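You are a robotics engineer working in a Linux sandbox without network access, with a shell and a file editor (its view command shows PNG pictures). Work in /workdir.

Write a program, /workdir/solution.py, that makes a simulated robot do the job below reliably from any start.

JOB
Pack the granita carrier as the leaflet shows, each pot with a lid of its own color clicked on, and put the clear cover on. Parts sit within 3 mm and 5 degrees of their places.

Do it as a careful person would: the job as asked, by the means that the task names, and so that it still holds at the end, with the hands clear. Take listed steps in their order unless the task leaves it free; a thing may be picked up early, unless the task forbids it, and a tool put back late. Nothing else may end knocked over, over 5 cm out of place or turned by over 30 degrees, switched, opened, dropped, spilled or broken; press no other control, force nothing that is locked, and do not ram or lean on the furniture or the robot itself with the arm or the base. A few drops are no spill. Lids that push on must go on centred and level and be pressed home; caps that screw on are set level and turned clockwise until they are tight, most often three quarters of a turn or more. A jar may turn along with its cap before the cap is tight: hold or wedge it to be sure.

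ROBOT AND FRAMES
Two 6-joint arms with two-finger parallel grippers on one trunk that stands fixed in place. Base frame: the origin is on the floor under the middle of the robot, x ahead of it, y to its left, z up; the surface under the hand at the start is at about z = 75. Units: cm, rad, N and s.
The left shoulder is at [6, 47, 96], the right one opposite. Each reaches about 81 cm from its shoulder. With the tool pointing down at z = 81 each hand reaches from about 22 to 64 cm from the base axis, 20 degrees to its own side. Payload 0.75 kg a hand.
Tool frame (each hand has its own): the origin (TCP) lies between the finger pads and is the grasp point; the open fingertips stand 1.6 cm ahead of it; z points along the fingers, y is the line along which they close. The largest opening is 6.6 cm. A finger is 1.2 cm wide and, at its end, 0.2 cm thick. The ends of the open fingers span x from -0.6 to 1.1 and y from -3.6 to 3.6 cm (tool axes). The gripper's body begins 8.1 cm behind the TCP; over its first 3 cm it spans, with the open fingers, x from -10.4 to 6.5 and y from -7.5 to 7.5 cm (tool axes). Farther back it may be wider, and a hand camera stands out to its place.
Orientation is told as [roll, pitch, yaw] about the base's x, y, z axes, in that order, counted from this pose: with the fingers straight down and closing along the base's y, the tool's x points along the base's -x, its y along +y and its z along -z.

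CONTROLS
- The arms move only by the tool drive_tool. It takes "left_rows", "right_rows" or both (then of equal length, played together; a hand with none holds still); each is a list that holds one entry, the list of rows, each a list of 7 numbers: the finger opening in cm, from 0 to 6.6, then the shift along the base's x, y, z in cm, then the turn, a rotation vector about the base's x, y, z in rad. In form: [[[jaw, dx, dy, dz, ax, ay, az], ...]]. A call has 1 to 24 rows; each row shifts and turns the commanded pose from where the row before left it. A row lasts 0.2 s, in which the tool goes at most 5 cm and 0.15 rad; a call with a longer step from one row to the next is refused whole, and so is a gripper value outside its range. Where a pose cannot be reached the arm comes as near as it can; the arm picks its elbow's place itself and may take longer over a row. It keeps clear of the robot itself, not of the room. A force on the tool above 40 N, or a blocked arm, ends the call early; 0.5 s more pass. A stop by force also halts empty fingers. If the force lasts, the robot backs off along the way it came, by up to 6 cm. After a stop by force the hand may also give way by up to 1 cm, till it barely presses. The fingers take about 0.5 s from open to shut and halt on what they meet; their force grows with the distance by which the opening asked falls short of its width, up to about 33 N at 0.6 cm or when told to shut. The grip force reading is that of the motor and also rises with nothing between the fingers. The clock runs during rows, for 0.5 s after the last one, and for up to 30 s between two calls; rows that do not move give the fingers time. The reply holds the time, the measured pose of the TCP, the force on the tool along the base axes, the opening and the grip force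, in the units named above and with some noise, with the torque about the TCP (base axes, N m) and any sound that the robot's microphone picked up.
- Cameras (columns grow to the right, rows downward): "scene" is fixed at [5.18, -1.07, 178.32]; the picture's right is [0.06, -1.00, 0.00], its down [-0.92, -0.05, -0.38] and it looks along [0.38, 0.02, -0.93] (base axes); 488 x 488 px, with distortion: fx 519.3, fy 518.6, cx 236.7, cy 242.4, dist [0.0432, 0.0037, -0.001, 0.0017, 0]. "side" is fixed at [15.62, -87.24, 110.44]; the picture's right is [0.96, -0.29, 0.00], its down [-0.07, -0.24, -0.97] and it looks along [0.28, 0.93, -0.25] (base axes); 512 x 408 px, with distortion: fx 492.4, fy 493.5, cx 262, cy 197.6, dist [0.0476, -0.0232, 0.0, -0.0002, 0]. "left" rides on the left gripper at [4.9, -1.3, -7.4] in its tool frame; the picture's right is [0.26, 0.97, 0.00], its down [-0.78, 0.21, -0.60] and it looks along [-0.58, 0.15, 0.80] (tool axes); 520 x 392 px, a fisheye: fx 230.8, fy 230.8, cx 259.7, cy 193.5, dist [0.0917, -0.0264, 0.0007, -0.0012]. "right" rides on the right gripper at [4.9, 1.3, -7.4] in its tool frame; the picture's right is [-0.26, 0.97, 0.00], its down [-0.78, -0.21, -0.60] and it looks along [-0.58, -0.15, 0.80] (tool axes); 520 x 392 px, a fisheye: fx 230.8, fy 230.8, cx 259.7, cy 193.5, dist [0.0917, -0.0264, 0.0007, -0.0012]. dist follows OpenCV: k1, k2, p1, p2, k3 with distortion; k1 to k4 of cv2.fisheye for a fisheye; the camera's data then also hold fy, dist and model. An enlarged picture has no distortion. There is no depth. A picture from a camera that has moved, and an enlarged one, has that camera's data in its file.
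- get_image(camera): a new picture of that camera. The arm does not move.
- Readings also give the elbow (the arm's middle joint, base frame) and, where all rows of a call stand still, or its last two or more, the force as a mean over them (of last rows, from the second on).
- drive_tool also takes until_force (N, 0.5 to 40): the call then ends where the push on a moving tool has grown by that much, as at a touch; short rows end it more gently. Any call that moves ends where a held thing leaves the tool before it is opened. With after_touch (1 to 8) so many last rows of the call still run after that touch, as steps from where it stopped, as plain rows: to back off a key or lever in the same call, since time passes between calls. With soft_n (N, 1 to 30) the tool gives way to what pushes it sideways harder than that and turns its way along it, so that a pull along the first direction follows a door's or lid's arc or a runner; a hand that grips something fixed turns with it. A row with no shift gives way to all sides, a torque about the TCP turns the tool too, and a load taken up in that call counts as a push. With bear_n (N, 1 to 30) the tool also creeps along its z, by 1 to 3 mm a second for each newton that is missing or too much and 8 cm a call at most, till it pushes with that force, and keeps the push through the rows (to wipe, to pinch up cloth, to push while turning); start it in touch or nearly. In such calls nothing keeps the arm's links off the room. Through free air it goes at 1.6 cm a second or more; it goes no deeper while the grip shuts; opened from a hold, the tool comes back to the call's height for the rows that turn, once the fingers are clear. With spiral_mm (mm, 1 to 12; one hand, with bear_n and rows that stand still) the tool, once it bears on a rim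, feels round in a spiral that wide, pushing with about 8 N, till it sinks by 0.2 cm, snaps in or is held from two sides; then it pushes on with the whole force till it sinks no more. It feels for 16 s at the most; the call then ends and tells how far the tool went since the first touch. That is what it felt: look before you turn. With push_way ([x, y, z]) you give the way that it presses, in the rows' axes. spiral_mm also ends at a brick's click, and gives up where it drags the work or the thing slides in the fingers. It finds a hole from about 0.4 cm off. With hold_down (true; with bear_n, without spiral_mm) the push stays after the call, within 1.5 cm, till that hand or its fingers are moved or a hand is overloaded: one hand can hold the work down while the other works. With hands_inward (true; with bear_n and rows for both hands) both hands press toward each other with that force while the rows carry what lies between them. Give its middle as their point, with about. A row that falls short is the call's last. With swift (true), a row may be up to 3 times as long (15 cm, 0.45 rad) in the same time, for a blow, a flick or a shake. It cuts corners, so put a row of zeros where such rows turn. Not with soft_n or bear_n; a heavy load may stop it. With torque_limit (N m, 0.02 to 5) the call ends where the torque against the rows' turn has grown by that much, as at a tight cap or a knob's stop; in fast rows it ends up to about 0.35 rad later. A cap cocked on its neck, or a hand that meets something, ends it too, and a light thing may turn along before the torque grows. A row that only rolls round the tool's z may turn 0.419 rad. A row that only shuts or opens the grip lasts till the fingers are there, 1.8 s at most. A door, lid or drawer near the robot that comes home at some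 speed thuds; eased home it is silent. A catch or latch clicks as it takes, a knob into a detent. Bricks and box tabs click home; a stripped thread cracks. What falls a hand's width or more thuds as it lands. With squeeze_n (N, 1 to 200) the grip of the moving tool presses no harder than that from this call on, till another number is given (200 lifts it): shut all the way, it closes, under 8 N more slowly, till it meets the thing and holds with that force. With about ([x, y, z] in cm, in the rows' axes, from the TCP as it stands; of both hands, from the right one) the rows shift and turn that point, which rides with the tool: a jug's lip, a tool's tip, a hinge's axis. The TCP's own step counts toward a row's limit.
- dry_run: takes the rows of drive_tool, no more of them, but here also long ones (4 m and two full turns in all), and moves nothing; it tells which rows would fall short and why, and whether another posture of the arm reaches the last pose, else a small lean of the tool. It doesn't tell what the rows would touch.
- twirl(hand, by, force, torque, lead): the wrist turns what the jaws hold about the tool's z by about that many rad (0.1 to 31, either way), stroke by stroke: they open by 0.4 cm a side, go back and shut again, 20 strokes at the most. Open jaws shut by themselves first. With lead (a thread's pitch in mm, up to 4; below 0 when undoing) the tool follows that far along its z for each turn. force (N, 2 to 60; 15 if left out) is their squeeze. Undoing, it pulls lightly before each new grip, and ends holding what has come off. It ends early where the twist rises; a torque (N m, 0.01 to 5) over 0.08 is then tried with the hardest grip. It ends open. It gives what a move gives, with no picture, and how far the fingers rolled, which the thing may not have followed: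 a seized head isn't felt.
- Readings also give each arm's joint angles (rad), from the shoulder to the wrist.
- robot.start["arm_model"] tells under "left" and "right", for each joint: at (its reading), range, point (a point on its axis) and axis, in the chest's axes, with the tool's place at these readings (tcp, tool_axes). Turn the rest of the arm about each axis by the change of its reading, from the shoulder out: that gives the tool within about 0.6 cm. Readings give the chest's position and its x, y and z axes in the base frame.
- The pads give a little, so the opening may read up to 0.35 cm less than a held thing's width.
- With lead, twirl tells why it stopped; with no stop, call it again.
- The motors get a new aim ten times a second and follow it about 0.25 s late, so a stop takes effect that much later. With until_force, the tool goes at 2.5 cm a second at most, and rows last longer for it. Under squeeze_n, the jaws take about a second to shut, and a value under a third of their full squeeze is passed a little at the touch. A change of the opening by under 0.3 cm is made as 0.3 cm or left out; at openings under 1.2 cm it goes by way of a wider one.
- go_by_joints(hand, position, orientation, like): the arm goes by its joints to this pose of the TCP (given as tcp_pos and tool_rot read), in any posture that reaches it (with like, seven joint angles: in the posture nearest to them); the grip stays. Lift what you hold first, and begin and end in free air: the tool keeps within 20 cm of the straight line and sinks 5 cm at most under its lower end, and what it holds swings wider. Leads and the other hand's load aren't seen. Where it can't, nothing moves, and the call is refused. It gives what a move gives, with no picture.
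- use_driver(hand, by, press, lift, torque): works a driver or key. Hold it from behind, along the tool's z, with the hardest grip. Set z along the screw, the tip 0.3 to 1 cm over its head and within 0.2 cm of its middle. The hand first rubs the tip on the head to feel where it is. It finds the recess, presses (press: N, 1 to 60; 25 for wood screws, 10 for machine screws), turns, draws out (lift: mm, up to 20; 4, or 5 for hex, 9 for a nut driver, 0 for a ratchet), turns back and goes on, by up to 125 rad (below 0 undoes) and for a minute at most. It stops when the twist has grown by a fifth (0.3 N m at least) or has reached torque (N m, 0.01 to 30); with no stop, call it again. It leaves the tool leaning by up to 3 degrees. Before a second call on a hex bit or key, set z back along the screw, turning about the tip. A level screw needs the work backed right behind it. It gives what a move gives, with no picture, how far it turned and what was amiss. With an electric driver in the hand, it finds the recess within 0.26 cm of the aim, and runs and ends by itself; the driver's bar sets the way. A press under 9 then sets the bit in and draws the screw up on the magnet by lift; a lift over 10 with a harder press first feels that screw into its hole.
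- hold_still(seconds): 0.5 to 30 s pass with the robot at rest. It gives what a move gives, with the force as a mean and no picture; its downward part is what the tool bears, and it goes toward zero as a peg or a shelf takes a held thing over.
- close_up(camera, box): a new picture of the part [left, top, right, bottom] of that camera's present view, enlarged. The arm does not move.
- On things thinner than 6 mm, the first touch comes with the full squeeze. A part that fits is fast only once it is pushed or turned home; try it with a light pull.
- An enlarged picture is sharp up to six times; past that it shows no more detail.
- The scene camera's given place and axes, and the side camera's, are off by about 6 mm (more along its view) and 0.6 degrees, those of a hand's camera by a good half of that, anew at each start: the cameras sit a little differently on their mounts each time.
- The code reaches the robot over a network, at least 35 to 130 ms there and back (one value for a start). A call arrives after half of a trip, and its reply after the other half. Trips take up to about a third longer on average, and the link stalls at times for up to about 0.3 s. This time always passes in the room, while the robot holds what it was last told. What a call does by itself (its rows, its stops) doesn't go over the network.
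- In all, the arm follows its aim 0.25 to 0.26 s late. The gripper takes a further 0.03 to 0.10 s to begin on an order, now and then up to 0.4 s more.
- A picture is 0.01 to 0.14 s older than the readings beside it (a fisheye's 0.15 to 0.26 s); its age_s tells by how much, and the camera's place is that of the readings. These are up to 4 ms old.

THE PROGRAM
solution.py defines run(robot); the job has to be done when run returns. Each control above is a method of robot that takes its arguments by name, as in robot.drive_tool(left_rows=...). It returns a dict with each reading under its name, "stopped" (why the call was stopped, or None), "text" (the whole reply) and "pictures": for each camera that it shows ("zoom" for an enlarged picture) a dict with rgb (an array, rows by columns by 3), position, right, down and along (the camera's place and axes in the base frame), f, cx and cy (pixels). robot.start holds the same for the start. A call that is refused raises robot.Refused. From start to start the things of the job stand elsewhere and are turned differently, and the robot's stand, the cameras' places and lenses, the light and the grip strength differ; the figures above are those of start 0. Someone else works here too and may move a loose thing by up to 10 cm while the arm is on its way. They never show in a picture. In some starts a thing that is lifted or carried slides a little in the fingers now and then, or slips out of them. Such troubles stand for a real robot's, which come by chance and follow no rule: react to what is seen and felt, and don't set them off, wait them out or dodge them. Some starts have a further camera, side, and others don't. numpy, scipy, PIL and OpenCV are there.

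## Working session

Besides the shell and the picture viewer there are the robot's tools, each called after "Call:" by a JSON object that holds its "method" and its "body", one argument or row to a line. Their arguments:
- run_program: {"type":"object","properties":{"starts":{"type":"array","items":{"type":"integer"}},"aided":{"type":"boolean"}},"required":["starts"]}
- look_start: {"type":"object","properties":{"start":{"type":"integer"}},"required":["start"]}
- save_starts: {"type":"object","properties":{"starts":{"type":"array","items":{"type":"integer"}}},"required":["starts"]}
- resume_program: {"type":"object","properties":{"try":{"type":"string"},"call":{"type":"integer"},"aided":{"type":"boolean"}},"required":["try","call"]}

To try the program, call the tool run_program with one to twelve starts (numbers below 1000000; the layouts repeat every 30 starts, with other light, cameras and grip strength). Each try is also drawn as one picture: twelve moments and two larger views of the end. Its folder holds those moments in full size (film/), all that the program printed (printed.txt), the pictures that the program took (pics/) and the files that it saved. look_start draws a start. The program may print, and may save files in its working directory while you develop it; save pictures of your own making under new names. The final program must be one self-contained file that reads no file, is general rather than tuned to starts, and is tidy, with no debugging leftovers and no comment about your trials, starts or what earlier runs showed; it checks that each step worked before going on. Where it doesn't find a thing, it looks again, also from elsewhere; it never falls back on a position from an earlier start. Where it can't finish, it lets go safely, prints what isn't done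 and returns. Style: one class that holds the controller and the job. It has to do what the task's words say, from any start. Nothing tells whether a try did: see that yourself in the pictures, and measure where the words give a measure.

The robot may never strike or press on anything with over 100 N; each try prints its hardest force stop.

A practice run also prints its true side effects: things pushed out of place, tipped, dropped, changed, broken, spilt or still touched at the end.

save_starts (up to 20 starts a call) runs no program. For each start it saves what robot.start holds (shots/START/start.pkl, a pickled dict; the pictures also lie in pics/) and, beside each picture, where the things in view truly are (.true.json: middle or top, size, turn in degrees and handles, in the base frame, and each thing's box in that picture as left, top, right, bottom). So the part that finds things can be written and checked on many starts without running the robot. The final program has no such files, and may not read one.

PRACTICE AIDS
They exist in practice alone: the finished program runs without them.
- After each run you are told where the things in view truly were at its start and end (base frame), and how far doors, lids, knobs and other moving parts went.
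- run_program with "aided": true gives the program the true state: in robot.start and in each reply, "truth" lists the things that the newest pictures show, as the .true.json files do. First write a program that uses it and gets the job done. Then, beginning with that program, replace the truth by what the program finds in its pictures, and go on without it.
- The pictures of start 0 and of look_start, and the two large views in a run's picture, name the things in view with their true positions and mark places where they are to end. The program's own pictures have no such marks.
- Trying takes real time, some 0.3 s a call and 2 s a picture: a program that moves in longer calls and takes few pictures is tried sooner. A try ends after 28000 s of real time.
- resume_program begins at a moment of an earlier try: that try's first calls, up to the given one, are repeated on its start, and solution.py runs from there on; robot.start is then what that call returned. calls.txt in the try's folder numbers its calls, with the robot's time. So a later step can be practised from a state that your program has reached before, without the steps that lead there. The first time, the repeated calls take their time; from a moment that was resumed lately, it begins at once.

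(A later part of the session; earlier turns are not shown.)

```bash
cd /workdir; cat src/k_job*
```

```text
    # ------------------------------------------------------------------------
    # The job
    # ------------------------------------------------------------------------

    def prepare(self):
        """Finds the things, calibrates the arms on the carrier, and reads the leaflet."""
        self.scene = self.make_camera("scene")
        for thing in self.on_table():
            lose(thing)
        for arm in self.arms:
            arm.sightings = []
            self.park(arm)
            self.find_fingers(arm)
        self.survey()
        layout = read_layout(self.zoom(self.scene, mark(self.leaflet)), self.leaflet)
        if sorted(layout) != sorted(2 * FLAVOURS):
            raise Failed("the leaflet can't be read")
        before = self.carrier.T
        for arm in self.arms:
            self.calibrate(arm)
        self.park(arm)
        self.tie_scene(before)
        feet = [apply(thing.T, thing.points[thing.points[:, 2] < 1]) for thing in self.on_table()]
        self.border = ConvexHull(np.vstack(feet)[:, :2]).equations
        self.steps = self.list_seats(layout)

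    def overreach(self, shift=np.eye(4)):
        """By how much the carrier, also after a shift, stands farther away than is handy.

        That counts for the nearer hand, and for the wrist of the hand that will bring the cover.
        """
        T, shoulders = shift @ self.carrier.T, np.array([arm.shoulder[:2] for arm in self.arms])
        beside_cover = shoulders[norm(shoulders - world(self.all_of("cover")[0])[:2, 3]).argmin()]
        wrists = apply(T, [(18 * s, 0, 0) for s in SIGNS])[:, :2]
        return max(norm(shoulders - T[:2, 3]).min() - 64, norm(wrists - beside_cover).min() - 55.3)

    def draw_near(self):
        """Pulls the carrier nearer, as far as there is room, by its front wall, which is held like a divider."""
        self.empty_hands()
        self.carrier.tries += 1
        side, free = np.sign(apply(inverse(self.carrier.T), (0, 0, TABLE))[1]), []
        for angle in np.arange(-45, 46, 15) * DEG:
            way = side * self.carrier.T[:3, :2] @ (np.sin(angle), np.cos(angle))
            pulls = np.array([pose(length * way) for length in np.arange(0, 11, 0.5)])
            room = clearance(pulls @ self.carrier.T, self.carrier.points, self.obstacles(self.carrier), 3.0)
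            free += list(pulls[np.cumprod(room >= np.minimum(np.maximum.accumulate(room) - 0.3, 2.0)) > 0])
        pull = min(free, key=lambda shift: max(self.overreach(shift), -2) + 0.2 * norm(shift[:3, 3]))
        wall = make_thing("long divider", None, planar(0, 7.4 * side, 1.9), self.carrier)
        here = self.stop(wall, make_seat(world(wall), depth=2.0), 2.8)
        leg = self.leg(here, here)
        self.note("draw", pull[:2, 3], leg.cost)
        if pull[:3, 3].any() and np.isfinite(leg.cost):
            arm, grasp = leg.arm, world(wall) @ leg.turn @ leg.grip
            arm.jaw = leg.opening
            self.travel(arm, self.hover(arm, grasp, 4))
            self.observe(arm, [self.picture(arm.camera)], [self.carrier], [(self.carrier, SHIFTING)], (20, 10, 5))
            grasp = world(wall) @ leg.turn @ leg.grip
            if self.descend(arm, grasp, PAD, 0.7, 0.8) < 0.5:
                self.set_jaw(arm, 0, 6, squeeze_n=25)
                start = arm.tool.T
                self.move(arm, [pull @ start], 0.4)
                self.align(arm, pull @ start, PAD)
                self.carrier.T = pull @ self.carrier.T
                self.set_jaw(arm, leg.opening, 4)
            self.move(arm, [self.hover(arm, arm.tool.T, 4)], 0.8)
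            self.survey()

    def recover(self):
        """After a mishap: takes stock of what the hands hold, clears them away and looks at everything anew."""
        for arm in self.arms:
            if arm.held and not self.grips(arm, arm.held):
                lose(arm.held)
                arm.held = None
            if not arm.held and not arm.parked:
                self.set_jaw(arm, max(arm.jaw, arm.width + 0.6), 3)
        self.survey()

    def carry(self, leg):
        """Brings a thing over one leg. A hand and grip that fail are less likely to be chosen again."""
        self.note("leg", label(leg.thing), leg.arm.hand, np.arccos(-leg.grip[2, 2]) / DEG, leg.cost, world(leg.end)[:3, 3])
        place = None
        try:
            if not is_held(leg.thing):
                self.grip(leg)
                self.move(leg.arm, [self.hover(leg.arm, leg.arm.tool.T, 3.5)], 0.8)
            place = world(leg.end)[:3, 3]
            self.put(leg)
        except Failed:
            leg.thing.setbacks.append((leg.arm, leg.grip, place))
            raise
        leg.thing.relays += leg.end.home is None
        self.doubted = []

    def set_down(self, arm, spots):
        """Puts what a hand holds on the handiest of some spots."""
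        ends = [self.stop(arm.held, spot, openings(arm.held)[0]) for spot in spots]
        if not ends or not np.isfinite((leg := self.cheapest(self.starts(arm.held), ends)).cost):
            raise Failed(f"there is no place to put the {label(arm.held)} down")
        self.carry(leg)

    def empty_hands(self):
        for arm in self.arms:
            if arm.held:
                self.set_down(arm, self.free_spots(arm.held, is_lying(arm.held)))

    def candidates(self, seat):
        """The things that could fill a seat; but one that is in a hand or astray in the carrier is dealt with first."""
        packed = [one.filled for step in self.steps for one in step]
        loose = [thing for thing in self.all_of(seat.name, seat.colour) if not (among(thing, packed) or world(thing)[2, 3] < 0)]
        return [thing for thing in loose if is_held(thing)] or [thing for thing in loose if thing.parent is self.carrier] or loose

    def pack(self, seat):
        """One leg toward filling a seat."""
        if not (things := self.candidates(seat)):
            raise Failed(f"no {label(seat)} is to be found")
        pots = [pot for pot in self.all_of("pot") if pot.parent is self.carrier]
        if seat.name == "lid" and seat.parent is self.carrier:
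            seat.parent = min(pots, key=lambda pot: norm(pot.T[:2, 3] - seat.T[:2, 3]))
            seat.T = planar(0, 0, LID_SEAT)
        cells = [make_seat(one.T, one.parent, one.depth) for one in self.steps[self.done] if one.name == "pot"
                 and one is not seat and all(norm(pot.T[:2, 3] - one.T[:2, 3]) > 3 for pot in pots)]
        leg = self.plan(things, seat, cells)
        if not np.isfinite(leg.cost):
            self.empty_hands()
            if self.mishaps and self.carrier.tries < 4 and self.overreach() > -1:
                self.draw_near()
            raise Failed(f"no hand can bring the {label(seat)} to its place")
        self.carry(leg)
        if leg.end.home and (not leg.thing.period or self.settle(leg.arm, leg.thing, seat)):
            seat.filled, self.mishaps = leg.thing, 0

    def settle(self, arm, thing, seat):
        """Makes sure that a slab or the cover is fully down. One that stays up is taken again, twice at most."""
        for _ in range(0 if thing.name == "cover" else 3):
            if self.inspect(arm, thing, seat) < 0.3:
                return True
            self.press_home(arm, thing)
        thing.tries += 1
        return self.inspect(arm, thing, seat) < (0.55 if thing.name == "cover" else 0.3) or thing.tries > 2

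    def review(self, seats):
        """Measures from above, with the hands away, where the things of some seats are, and whether they are all there."""
        for arm in self.arms:
            self.park(arm)
        view, things = self.zoom(self.scene, mark(self.carrier)), [seat.filled for seat in seats]
        movers = [thing.parent if thing.name == "lid" else thing for thing in things]
        free = [(self.carrier, STAYING if self.covered() else SHIFTING), *((thing, thing.play) for thing in movers)]
        result = fit([view], [self.carrier, *things], self.in_sight(), free, (10, 5, 3))
        self.show([view], [self.carrier, *things])
        self.note("REVIEW", result.share, np.array([thing.T[:3, 3] for thing in movers]).ravel())
        if result.share[0] < 0.45 and not self.covered():
            raise Failed("the carrier has moved")
        for seat, thing, share in zip(seats, things, result.share[1:]):
            if share < 0.4 and (thing.paint == "grey" or judge(view, thing, self.in_sight()).match < 0.45):
                lose(thing)
                seat.filled = None
                raise Failed(f"the {label(thing)} is not in its place")

    def recentre(self, lid):
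        """Takes a pot by its lid and moves it to the middle of its cell."""
        pot = lid.parent
        pot.tries += 1
        places = (pot.T, planar(*cell_of(pot), FLOOR))
        stops = [self.stop(lid, make_seat(T @ lid.T, self.carrier, 0.7, cost), openings(lid)[0]) for cost, T in enumerate(places)]
        leg = min((self.leg(stop, stop) for stop in stops), key=lambda leg: leg.cost)
        self.note("recentre", label(lid), pot.T[:2, 3], leg.cost)
        if np.isfinite(leg.cost):
            self.grip(leg)
            self.centre(leg.arm, pot)
            self.let_go(leg.arm, pot, LID_SEAT)

    def advance(self):
        """Does the next piece of work. Pots are trued up after each lid, while the fingers still have room."""
        if not self.steps:
            return self.prepare()
        if self.carrier.tries < 2 and self.overreach() > 4 and not self.covered():
            return self.draw_near()
        step, idle = self.steps[self.done], not any(arm.held for arm in self.arms)
        filled, empty = ([seat for seat in step if (seat.filled is None) == wanted] for wanted in (False, True))
        if not empty or filled and step[0].name == "lid" and idle:
            self.review(filled)
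            for lid in (seat.filled for seat in filled if seat.name == "lid"):
                if lid.parent.tries < 3 and norm(lid.parent.T[:2, 3] - cell_of(lid.parent)) > 0.16 + 0.02 * lid.parent.tries:
                    return self.recentre(lid)
        if empty:
            return self.pack(empty[0])
        self.done += 1

    def wind_up(self):
        """Puts down what a hand still holds, and takes both hands away."""
        for arm, spots in itertools.product(self.arms, (self.free_spots, self.table_spots)):
            try:
                if arm.held and self.grips(arm, arm.held):
                    self.set_down(arm, spots(arm.held))
                self.park(arm)
            except (Failed, self.robot.Refused) as reason:
                print(f"Clearing the {arm.hand} hand: {reason}.")

    def run(self):
        """Works through the steps. After a mishap it takes stock and goes on, unless mishaps keep coming."""
        upset = None
        while (not self.steps or self.done < len(self.steps)) and self.mishaps <= PATIENCE:
            try:
                if upset and self.steps:
                    self.recover()
                upset = None
                self.advance()
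            except (Failed, self.robot.Refused) as reason:
                self.note("FAILED", reason)
                upset, self.mishaps = reason, self.mishaps + 1
        self.wind_up()
        if upset:
            left = [label(seat) for step in self.steps for seat in step if seat.filled is None]
            print(f"Gave up: {upset}. Not packed: {', '.join(left) if self.steps else 'everything'}.")
```

```bash
cd /workdir; cat src/a_* src/b_* src/c_*
```

```text
import functools
import itertools
from types import SimpleNamespace as Record

import cv2
import numpy as np
from scipy.ndimage import gaussian_filter1d
from scipy.optimize import least_squares
from scipy.spatial import ConvexHull
from scipy.spatial.transform import Rotation

# ----------------------------------------------------------------------------
# Rigid motions (cm, rad); a pose is a 4 x 4 matrix
# ----------------------------------------------------------------------------

DEG = np.pi / 180
TABLE = 75.0


def pose(shift=(0, 0, 0), turn=(0, 0, 0)):
    T = np.eye(4)
    T[:3, :3] = cv2.Rodrigues(np.array(turn, float))[0]
    T[:3, 3] = shift
    return T


def planar(x, y, z, yaw=0.0):
    return pose((x, y, z), (0, 0, yaw))


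def inverse(T):
    return np.linalg.inv(T)


def apply(T, points):
    return np.asarray(points, float) @ T[:3, :3].T + T[:3, 3]


def turn_of(T):
    return Rotation.from_matrix(T[:3, :3]).as_rotvec()


def twist(T):
    return np.r_[T[:3, 3], turn_of(T)]


def gap(A, B):
    """Shift and turn, in the outer frame, that lead from pose A to pose B."""
    return np.r_[B[:3, 3] - A[:3, 3], turn_of(B @ inverse(A))]


def nudged(T, step):
    """Pose T after a shift and a turn about its own origin, given in the outer frame."""
    out = pose(turn=step[3:]) @ T
    out[:3, 3] = T[:3, 3] + step[:3]
    return out


def raised(T, height):
    return pose((0, 0, height)) @ T


def yaw_of(T):
    return np.arctan2(T[1, 0], T[0, 0])


def tilt_of(T):
    return np.arccos(np.clip(T[2, 2], -1, 1))


def wrapped(angle, period=2 * np.pi):
    return (angle + period / 2) % period - period / 2


def norm(v):
    return np.linalg.norm(v, axis=-1)


def spread(shift, turn):
    """Six standard deviations from a shift (cm) and a turn (degrees), each one or three values."""
    return np.r_[np.broadcast_to(shift, 3), np.broadcast_to(turn, 3) * DEG]


def frame(T, parent=None, **more):
    return Record(T=T, parent=parent, **more)


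def chain(node):
    return [] if node is None else [node] + chain(node.parent)


def among(node, nodes):
    return any(node is other for other in nodes)


def world(node):
    return node.T if node.parent is None else world(node.parent) @ node.T


# ----------------------------------------------------------------------------
# Shapes: every thing is a list of coloured convex solids
# ----------------------------------------------------------------------------

PAINT = dict(table=(185, 185, 185), white=(225, 225, 222), grey=(150, 155, 165), black=(50, 50, 52),
             blue=(52, 78, 122), teal=(62, 165, 175), wood=(170, 130, 86),
             red=(185, 52, 57), green=(97, 160, 68), yellow=(215, 170, 42))
PAINTS = list(PAINT)
FIRST_HUE = PAINTS.index("blue")
FLAVOURS = ("red", "green", "yellow")
LOG_PAINT, LOG_SHADE, LOG_GLINT = (np.log(light * np.array(list(PAINT.values())) + 12 + sheen)
                                   for light, sheen in ((1, 0), (0.25, 0), (1, 125)))


def solid(paint, corners, pitch=0.35):
    """A convex solid with its face planes and with points spaced along its edges."""
    hull = ConvexHull(np.array(corners, float))
    points, tangents, faces = [], [], []
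    for face, (triangle, others) in enumerate(zip(hull.simplices, hull.neighbors)):
        for k, other in enumerate(others):
            normals = hull.equations[[face, other], :3]
            if other > face and normals[0] @ normals[1] < 0.99995:
                a, b = hull.points[np.delete(triangle, k)]
                count = max(1, round(norm(b - a) / pitch))
                points += list(a + np.outer((np.arange(count) + 0.5) / count, b - a))
                tangents += [(b - a) / norm(b - a)] * count
                faces += [normals] * count
    vertices = hull.points[hull.vertices]
    low, high = vertices.min(0), vertices.max(0)
    distinct = np.unique(hull.equations.round(4) + 0.0, axis=0, return_index=True)[1]
    return Record(paint=PAINTS.index(paint), planes=hull.equations[distinct], vertices=vertices,
                  low=low, high=high, middle=(low + high) / 2, radius=norm(vertices - (low + high) / 2).max(),
                  points=np.array(points), tangents=np.array(tangents), faces=np.array(faces))


def block(paint, xs, ys, zs, bevel=(0, 0, 0)):
    """A box whose upper edges across x and y and whose upright edges may be bevelled."""
    (x0, x1), (y0, y1), (z0, z1), (bx, by, bz) = sorted(xs), sorted(ys), zs, bevel
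    corners = []
    for z, dx, dy in ((z0, 0, 0), (z1 - max(bx, by), 0, 0), (z1, bx, by)):
        for (x, sx), (y, sy) in itertools.product(((x0 + dx, 1), (x1 - dx, -1)), ((y0 + dy, 1), (y1 - dy, -1))):
            corners += [(x + sx * bz * a, y + sy * bz * b, z) for a, b in ((0, 1), (0.3, 0.3), (1, 0))]
    return solid(paint, np.unique(np.round(corners, 4), axis=0))


def turned(paint, *rings):
    """A round solid from (radius, height) rings."""
    angles = np.arange(32) * np.pi / 16
    return solid(paint, [(1.003 * r * np.cos(a), 1.003 * r * np.sin(a), z) for r, z in rings for a in angles], 0.45)


def rounded(paint, xs, ys, zs, radius):
    """A box with all edges rounded."""
    ways = np.array([w for w in itertools.product((0, 1), repeat=3) if any(w)], float)
    ways *= 1.03 / norm(ways)[:, None] * np.where(ways.sum(1) == 1, 1 / 1.03, 1)[:, None]
    middle, half = np.mean([xs, ys, zs], 1), np.ptp([xs, ys, zs], axis=1) / 2
    return solid(paint, [middle + np.multiply(signs, half - radius + radius * way)
                         for signs in itertools.product((-1, 1), repeat=3) for way in ways])


def bounds(solids):
    return np.min([part.low for part in solids], 0), np.max([part.high for part in solids], 0)


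def pierces(middle, radius, rays):
    return np.flatnonzero(middle @ middle - np.maximum(rays @ middle, 0) ** 2 < radius ** 2)


def cast(things, origin, rays):
    """Depth, paint and owner of what each ray from the origin meets first."""
    depth = np.full(len(rays), np.inf)
    paint = np.zeros(len(rays), int)
    owner = np.full(len(rays), -1)
    for index, thing in enumerate(things):
        back = inverse(world(thing))
        start, ways = apply(back, origin), rays @ back[:3, :3].T
        low, high = bounds(thing.shape)
        close = pierces((low + high) / 2 - start, norm(high - low) / 2, ways)
        for part in thing.shape if len(close) else ():
            near = close[pierces(part.middle - start, part.radius, ways[close])]
            if not len(near):
                continue
            rate = part.planes[:, :3] @ ways[near].T
            rate[rate == 0] = 1e-12
            cross = -(part.planes[:, :3] @ start + part.planes[:, 3])[:, None] / rate
            enter = np.where(rate < 0, cross, -np.inf).max(0)
            hit = (enter > 0) & (enter < np.where(rate > 0, cross, np.inf).min(0)) & (enter < depth[near])
            depth[near[hit]], paint[near[hit]], owner[near[hit]] = enter[hit], part.paint, index
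    return depth, paint, owner


def clearance(poses, points, things, cap=2.0):
    """For each pose of a cloud of points: how far it keeps from the things, up to cap."""
    poses = np.reshape(poses, (-1, 4, 4))
    cloud = (points @ poses[:, :3, :3].transpose(0, 2, 1) + poses[:, None, :3, 3]).reshape(-1, 3)
    room = np.full(len(cloud), cap)
    for thing in things:
        T, (low, high) = world(thing), bounds(thing.hull)
        corners = apply(T, list(itertools.product(*zip(low, high))))
        near = np.flatnonzero(cloud[:, 2] < corners[:, 2].max() + cap)
        near = near[((cloud[near] > corners.min(0) - cap) & (cloud[near] < corners.max(0) + cap)).all(1)]
        local = apply(inverse(T), cloud[near])
        for part in thing.hull if len(near) else ():
            beyond = norm(np.maximum(np.maximum(part.low - local, local - part.high), 0))
            inner = beyond < cap
            depth = (local[inner] @ part.planes[:, :3].T + part.planes[:, 3]).max(1, initial=-np.inf)
            depth = np.where(beyond[inner] > 0, np.maximum(depth, beyond[inner]), depth)
            room[near[inner]] = np.minimum(room[near[inner]], depth)
    return room.reshape(len(poses), -1).min(1)


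def skin(solids, pitch):
    """Points about a pitch apart on the edges and faces of solids."""
    points = []
    for part in solids:
        for a, b, c in part.vertices[ConvexHull(part.vertices).simplices]:
            count = int(max(norm(a - b), norm(b - c), norm(c - a)) / pitch * 2) + 1
            points += [(i * a + j * b + (count - i - j) * c) / count
                       for i in range(count + 1) for j in range(count + 1 - i)]
    points = np.vstack([part.vertices for part in solids] + [part.points for part in solids] + [points])
    kept = np.unique(np.floor(points / pitch), axis=0, return_index=True)[1]
    return points[kept]


# ----------------------------------------------------------------------------
# The things of the job. Each has its origin in the middle of its foot, x along its length.
# The carrier's y points to its spoon pocket.
# ----------------------------------------------------------------------------

FLOOR, RIM, LEDGE, LID_SEAT = 1.0, 4.2, 3.2, 4.85
CELLS = [(x, y) for y in (1.9, -4.1) for x in (-6.0, 0.0, 6.0)]
RACK_SLOTS = (("long divider", 0, 0), ("short divider", -6.6, -4.78), ("short divider", 6.6, -4.78))
RAILS = (-2.39, 1.8)
POT_LYING = pose((-2.7, 0, 2.11), (0, 87.5 * DEG, 0))
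LEAFLET_LEAN = pose(turn=(60 * DEG, 0, 0))
PANEL, PANEL_SCALE = np.array([10.2, 5.4]), 0.41
SIGNS = (-1, 1)
NOWHERE = pose((0, 0, -500))
SHIFTING, STAYING = spread([0.3, 0.3, 0], [0, 0, 1]), spread([0.02, 0.02, 0], [0, 0, 0.05])
STOCK = [("carrier",), ("rack",), ("leaflet",), ("freezer pack",), ("freezer pack",), ("cover",), ("spoon packet",),
         *[(name, colour) for name in ("pot", "lid") for colour in 2 * FLAVOURS]]


def carrier_shape():
    parts = [block("blue", (-11.2, 11.2), (-6.9, 6.9), (0, FLOOR)),
             block("white", (-11.2, 11.2), (4.7, 5.1), (FLOOR, 4.0), (0, 0.05, 0))]
    for s in SIGNS:
        for x, y, heights in ((12.2, 7.85, (0, RIM)), (12.7, 8.4, (2.7, LEDGE))):
            end = ((11.2, y), (x - 0.6, y), (x - 0.18, y - 0.18), (x, y - 0.6))
            parts.append(solid("blue", [(s * a, t * b, z) for t in SIGNS for z in heights for a, b in end]))
            parts.append(block("blue", (-11.2, 11.2), (s * 6.9, s * y), heights))
        parts.append(block("white", (s * 8.8, s * 9.2), (-6.9, 4.7), (FLOOR, 4.0), (0.05, 0, 0)))
        corner = ((11.2, FLOOR), (11.2, 4.0), (6.18, FLOOR), (6.18, 3.8), (6.38, 4.0))
        parts.append(solid("white", [(s * x, y, z) for y in (5.1, 6.9) for x, z in corner]))
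        for t in SIGNS:
            rib = t * np.array([0.26, 0.6])
            parts.append(block("white", (s * 8.8, s * 8.3), rib - 1.1, (FLOOR, 3.8), (0, 0.1, 0)))
            parts += [block("white", rib + 3 * s, ys, (FLOOR, 3.8), (0.1, 0, 0)) for ys in ((4.2, 4.7), (-6.9, -6.4))]
    return parts


def rack_shape():
    parts = [block("wood", (-13.35, 13.35), (-6.14, 1.39), (0, 1.2), (0, 0, 0.6))]
    for name, x, y in RACK_SLOTS:
        reach = 9.25 if name == "long divider" else 6.25
        parts += [block("wood", (x - reach, x + reach), (y + s * 0.28, y + s * 0.65), (1.2, 1.75)) for s in SIGNS]
    return parts


def divider_shape(spans, whole, notched):
    return ([block("grey", (spans[0][0], spans[-1][1]), (-0.2, 0.2), whole)]
            + [block("grey", span, (-0.2, 0.2), notched) for span in spans])


def pot_shape(colour):
    """A pot with its white band. Its glossy foot mirrors the table and shows no clear outline."""
    levels = ((colour, 0, 2.97), ("white", 2.97, 3.76), (colour, 3.76, 5.4))
    parts = [turned(paint, *[(2.11 + 0.24 * z / 5.4, z) for z in heights]) for paint, *heights in levels]
    foot, clear = parts[0], parts[0].points[:, 2] > 2.5
    foot.points, foot.tangents, foot.faces = foot.points[clear], foot.tangents[clear], foot.faces[clear]
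    return parts


def handle_shape():
    return ([rounded("blue", (-4.48, 4.48), (-0.68, 0.68), (7.2, 8.6), 0.3)]
            + [rounded("blue", (s * 3.2, s * 4.42), (-0.61, 0.61), (5.8, 7.7), 0.18) for s in SIGNS])


def on_leaflet(x, y, lift=0.0):
    """The point of the leaflet at which its picture from above shows a place in the carrier."""
    return apply(LEAFLET_LEAN, (*(PANEL + PANEL_SCALE * np.array([x, y])), lift))


def leaflet_shape():
    board = solid("white", apply(LEAFLET_LEAN, list(itertools.product((-21.2, 21.2), (0, 30), (-0.3, 0)))), 1.0)
    return [board, solid("blue", [on_leaflet(*corner) for corner in itertools.product((-12.7, 12.7), (-8.4, 8.4), (0, 0.01))])]


@functools.cache
def kind(name, colour=None):
    """Shape, collision hull and grip data of a kind of thing.

    period: the turn after which it looks the same (0 if round); width: what the fingers close on;
    tips: height down to which the fingers reach; spots: where along its length they may take it;
    squeeze: N; play: how it can lie in its seat.
    """
    def made(shape, hull=None, period=np.pi, **grip):
        hull = hull or [solid("table", np.vstack([part.vertices for part in shape]))]
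        return dict(name=name, colour=colour, shape=shape, hull=hull, period=period,
                    height=bounds(hull)[1][2], points=skin(hull, 1.0), **grip)

    slot, pocket = spread([0.04, 0.04, 0.4], [0.5, 2, 0.2]), spread([0.1, 0.06, 0.4], [1, 2, 0.4])
    if name == "carrier":
        return made(carrier_shape(), carrier_shape(), 2 * np.pi, paint="blue")
    if name == "rack":
        return made(rack_shape(), rack_shape(), 2 * np.pi, paint="wood")
    if name == "leaflet":
        return made(leaflet_shape(), leaflet_shape()[:1], 2 * np.pi, paint="blue")
    if name == "long divider":
        shape = divider_shape(((-8.75, -3.28), (-2.72, 2.72), (3.28, 8.75)), (0, 1.6), (1.6, 3.2))
        return made(shape, paint="grey", width=0.4, tips=1.5, spots=(0, 1.5, 4.7, 6.2), squeeze=33, play=slot)
    if name == "short divider":
        shape = divider_shape(((-5.75, -0.27), (0.27, 5.75)), (1.6, 3.2), (0, 1.6))
        return made(shape, paint="grey", width=0.4, tips=1.7, spots=(-2.6, 1.8, 2.6, 3.4), squeeze=33, play=slot)
    if name == "freezer pack":
        shape = [rounded("teal", (-5.58, 5.58), (-0.89, 0.89), (0, 6.2), 0.28)]
        hull = [block("teal", (-5.6, 5.6), (-0.9, 0.9), (0, 6.2))]
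        return made(shape, hull, paint="teal", width=1.8, tips=4.1, spots=(0, 1.5, 3), squeeze=33, play=pocket)
    if name == "spoon packet":
        shape = [block("wood", (-6, 6), (-0.8, 0.8), (0, 5.6))]
        return made(shape, paint="wood", width=1.6, tips=3.9, spots=(0, 1.5, 3, 4.5), squeeze=20, play=pocket)
    if name == "pot":
        play = spread([0.3, 0.3, 0.05], [0.3, 0.3, 0])
        return made(pot_shape(colour), period=0, paint=colour, width=4.6, tips=3.8, spots=(0,), squeeze=25, play=play)
    if name == "lid":
        shape, play = [turned(colour, (2.67, 0), (2.67, 1.25), (2.1, 1.7))], spread([0.03, 0.03, 0.05], [0.5, 0.5, 0])
        return made(shape, period=0, paint=colour, width=5.35, tips=0.3, spots=(0,), squeeze=33, play=play)
    hull = [block("table", (-12.65, 12.65), (-8.3, 8.3), (0, 5.8)), block("blue", (-4.5, 4.5), (-0.7, 0.7), (5.8, 8.6))]
    play = spread([0.15, 0.15, 0.4], [1, 1, 1])
    return made(handle_shape(), hull, paint="blue", width=1.4, tips=7.1, spots=(0, 1, 2), squeeze=33, play=play)


def make_thing(name, colour=None, T=NOWHERE, parent=None):
    return frame(T, parent, lost=parent is None, relays=0, tries=0, setbacks=[], original=None, **kind(name, colour))


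def make_seat(T, parent=None, depth=0.0, cost=0.0, home=None, **more):
    """A place for a thing, so deep below the rim that guides it. home is the seat in the carrier that it leads to."""
    return frame(T, parent, depth=depth, cost=cost, home=home, **more)


def openings(thing):
    """How far the fingers open to let go of a thing, and to take it."""
    return [round(min(thing.width + give, 6.6), 1) for give in (0.6, 2.0)]


def mark(thing):
    """The corners, in the base frame, of what is coloured in a thing."""
    low, high = bounds([part for part in thing.shape if PAINTS[part.paint] == thing.paint])
    return apply(world(thing), list(itertools.product(*zip(low, high))))


def lose(thing):
    thing.T, thing.parent, thing.lost = NOWHERE, None, True


def cell_of(pot):
    return min(CELLS, key=lambda cell: norm(pot.T[:2, 3] - cell))


def is_lying(thing):
    return thing.name == "pot" and tilt_of(world(thing)) > 60 * DEG


def grip_depth(thing):
    """How far below a thing's top the fingers reach."""
    return 2.9 if is_lying(thing) else thing.height - thing.tips


def sliding(thing, shift, turn):
    """The spread, in its own axes, of a thing that may have slid and turned on the table."""
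    upward = abs(world(thing)[2, :3]) > 0.7
    return spread(shift * ~upward, turn * upward * [1, 1, thing.period > 0])


def is_slab(thing):
    return thing.name.endswith(("divider", "pack", "packet"))


def is_held(thing):
    return hasattr(thing.parent, "hand")


def label(thing):
    return f"{thing.colour} {thing.name}" if thing.colour else thing.name


# ----------------------------------------------------------------------------
# The gripper, in the tool's frame, and the arm
# ----------------------------------------------------------------------------

PAD = np.array([0.35, 0, 1.3])
HAND_LENGTH, UPPER_ARM, FOREARM = 19.98, np.array([5.955, 0, 30.0]), 30.0
JOINT_AXES = (2, 1, 1, 2, 1, 2)
JOINT_LOW = np.array([-3.05, -1.81, 0.2, -3.05, -1.83, -3.05])
JOINT_HIGH = np.array([3.05, 1.22, 3.1, 3.05, 2.2, 3.05])


@functools.cache
def finger_tip(s):
    section = ((1.6, (-0.15, 0.86), (0, 0.1)), (-4.6, (-2.35, 2.1), (0.6, 2.85)))
    return [solid("black", [(x, s * y, z) for z, xs, ys in section for x in xs for y in ys], 0.12)]


@functools.cache
def finger_root(s):
    bulge = [(1.7 + 1.3 * np.cos(a), s * y, -4.9 + 1.6 * np.sin(a))
             for a in np.arange(8) * np.pi / 4 for y in (0.45, 3.1)]
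    return [solid("black", bulge), block("black", (-2.7, 1.9), (s * 0.4, s * 3.2), (-8.1, -4.5))]


@functools.cache
def hand_body():
    return [block("black", (-2.3, 2.1), (-7.6, 7.6), (-10.8, -8.0)),
            block("black", (-12, -3), (-2.4, 2.4), (-14.2, -9.8)),
            block("black", (-3.3, 3.3), (-3.3, 3.3), (-23, -10.8))]


@functools.cache
def hand_points(opening):
    """Points on the fingers, on the gripper's body and on its camera."""
    camera = block("black", (4.6, 6.7), (-2.4, 2.4), (-9.4, -7.4))
    points = [skin(hand_body(), 2.4), skin([camera], 1.3)]
    for s in SIGNS:
        fine, coarse = skin(finger_tip(s), 0.4), skin(finger_tip(s) + finger_root(s), 1.3)
        points.append(np.r_[fine[fine[:, 2] > -1.0], coarse[coarse[:, 2] <= -1.0]] + (0, s * opening / 2, 0))
    return np.vstack(points)


@functools.cache
def limb(length):
    return [block("black", (-3.2, 3.2), (-3.6, 3.6), (-3, length + 3))]


def links(shoulder, q):
    """Poses of the six joints and of the tool."""
    origins = (shoulder, (0, 0, 0), UPPER_ARM, (0, 0, FOREARM), (0, 0, 0), (0, 0, 0))
    steps = [pose(origin, np.eye(3)[axis] * angle) for origin, axis, angle in zip(origins, JOINT_AXES, q)]
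    return list(itertools.accumulate(steps + [pose((0, 0, HAND_LENGTH))], np.matmul))


def forward(shoulder, q):
    return links(shoulder, q)[-1]


def jacobian(shoulder, q):
    *joints, tool = links(shoulder, q)
    axes = np.array([T[:3, axis] for T, axis in zip(joints, JOINT_AXES)])
    return np.c_[np.cross(axes, [tool[:3, 3] - T[:3, 3] for T in joints]), axes].T


def wrist_of(T):
    return T[..., :3, 3] - HAND_LENGTH * T[..., :3, 2]


def joints_for(shoulder, T):
    """Joint angles, with the elbow up and the wrist bent down, for one tool pose or a stack of them."""
    x, y, z = np.moveaxis(wrist_of(T) - shoulder, -1, 0)
    upper, crank = norm(UPPER_ARM), np.arctan2(UPPER_ARM[0], UPPER_ARM[2])
    bend = np.arccos(np.clip((x * x + y * y + z * z - upper ** 2 - FOREARM ** 2) / (2 * upper * FOREARM), -1, 1))
    waist = np.arctan2(y, x)
    pitch = np.arctan2(np.hypot(x, y), z) - np.arctan2(FOREARM * np.sin(bend), upper + FOREARM * np.cos(bend))
    forearm = Rotation.from_euler("ZY", np.c_[waist.ravel(), (pitch + bend).ravel()])
    M = forearm.inv().as_matrix().reshape(T[..., :3, :3].shape) @ T[..., :3, :3]
    return np.stack([waist, pitch - crank, bend + crank, np.arctan2(M[..., 1, 2], M[..., 0, 2]),
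                     np.arccos(np.clip(M[..., 2, 2], -1, 1)), np.arctan2(M[..., 2, 1], -M[..., 2, 0])], -1)


def leaning(heading, lean):
    """The tool with level jaws, its fingers leaning from straight down toward a heading."""
    return pose(turn=(0, 0, heading)) @ pose(turn=(0, np.pi - lean, 0))
```

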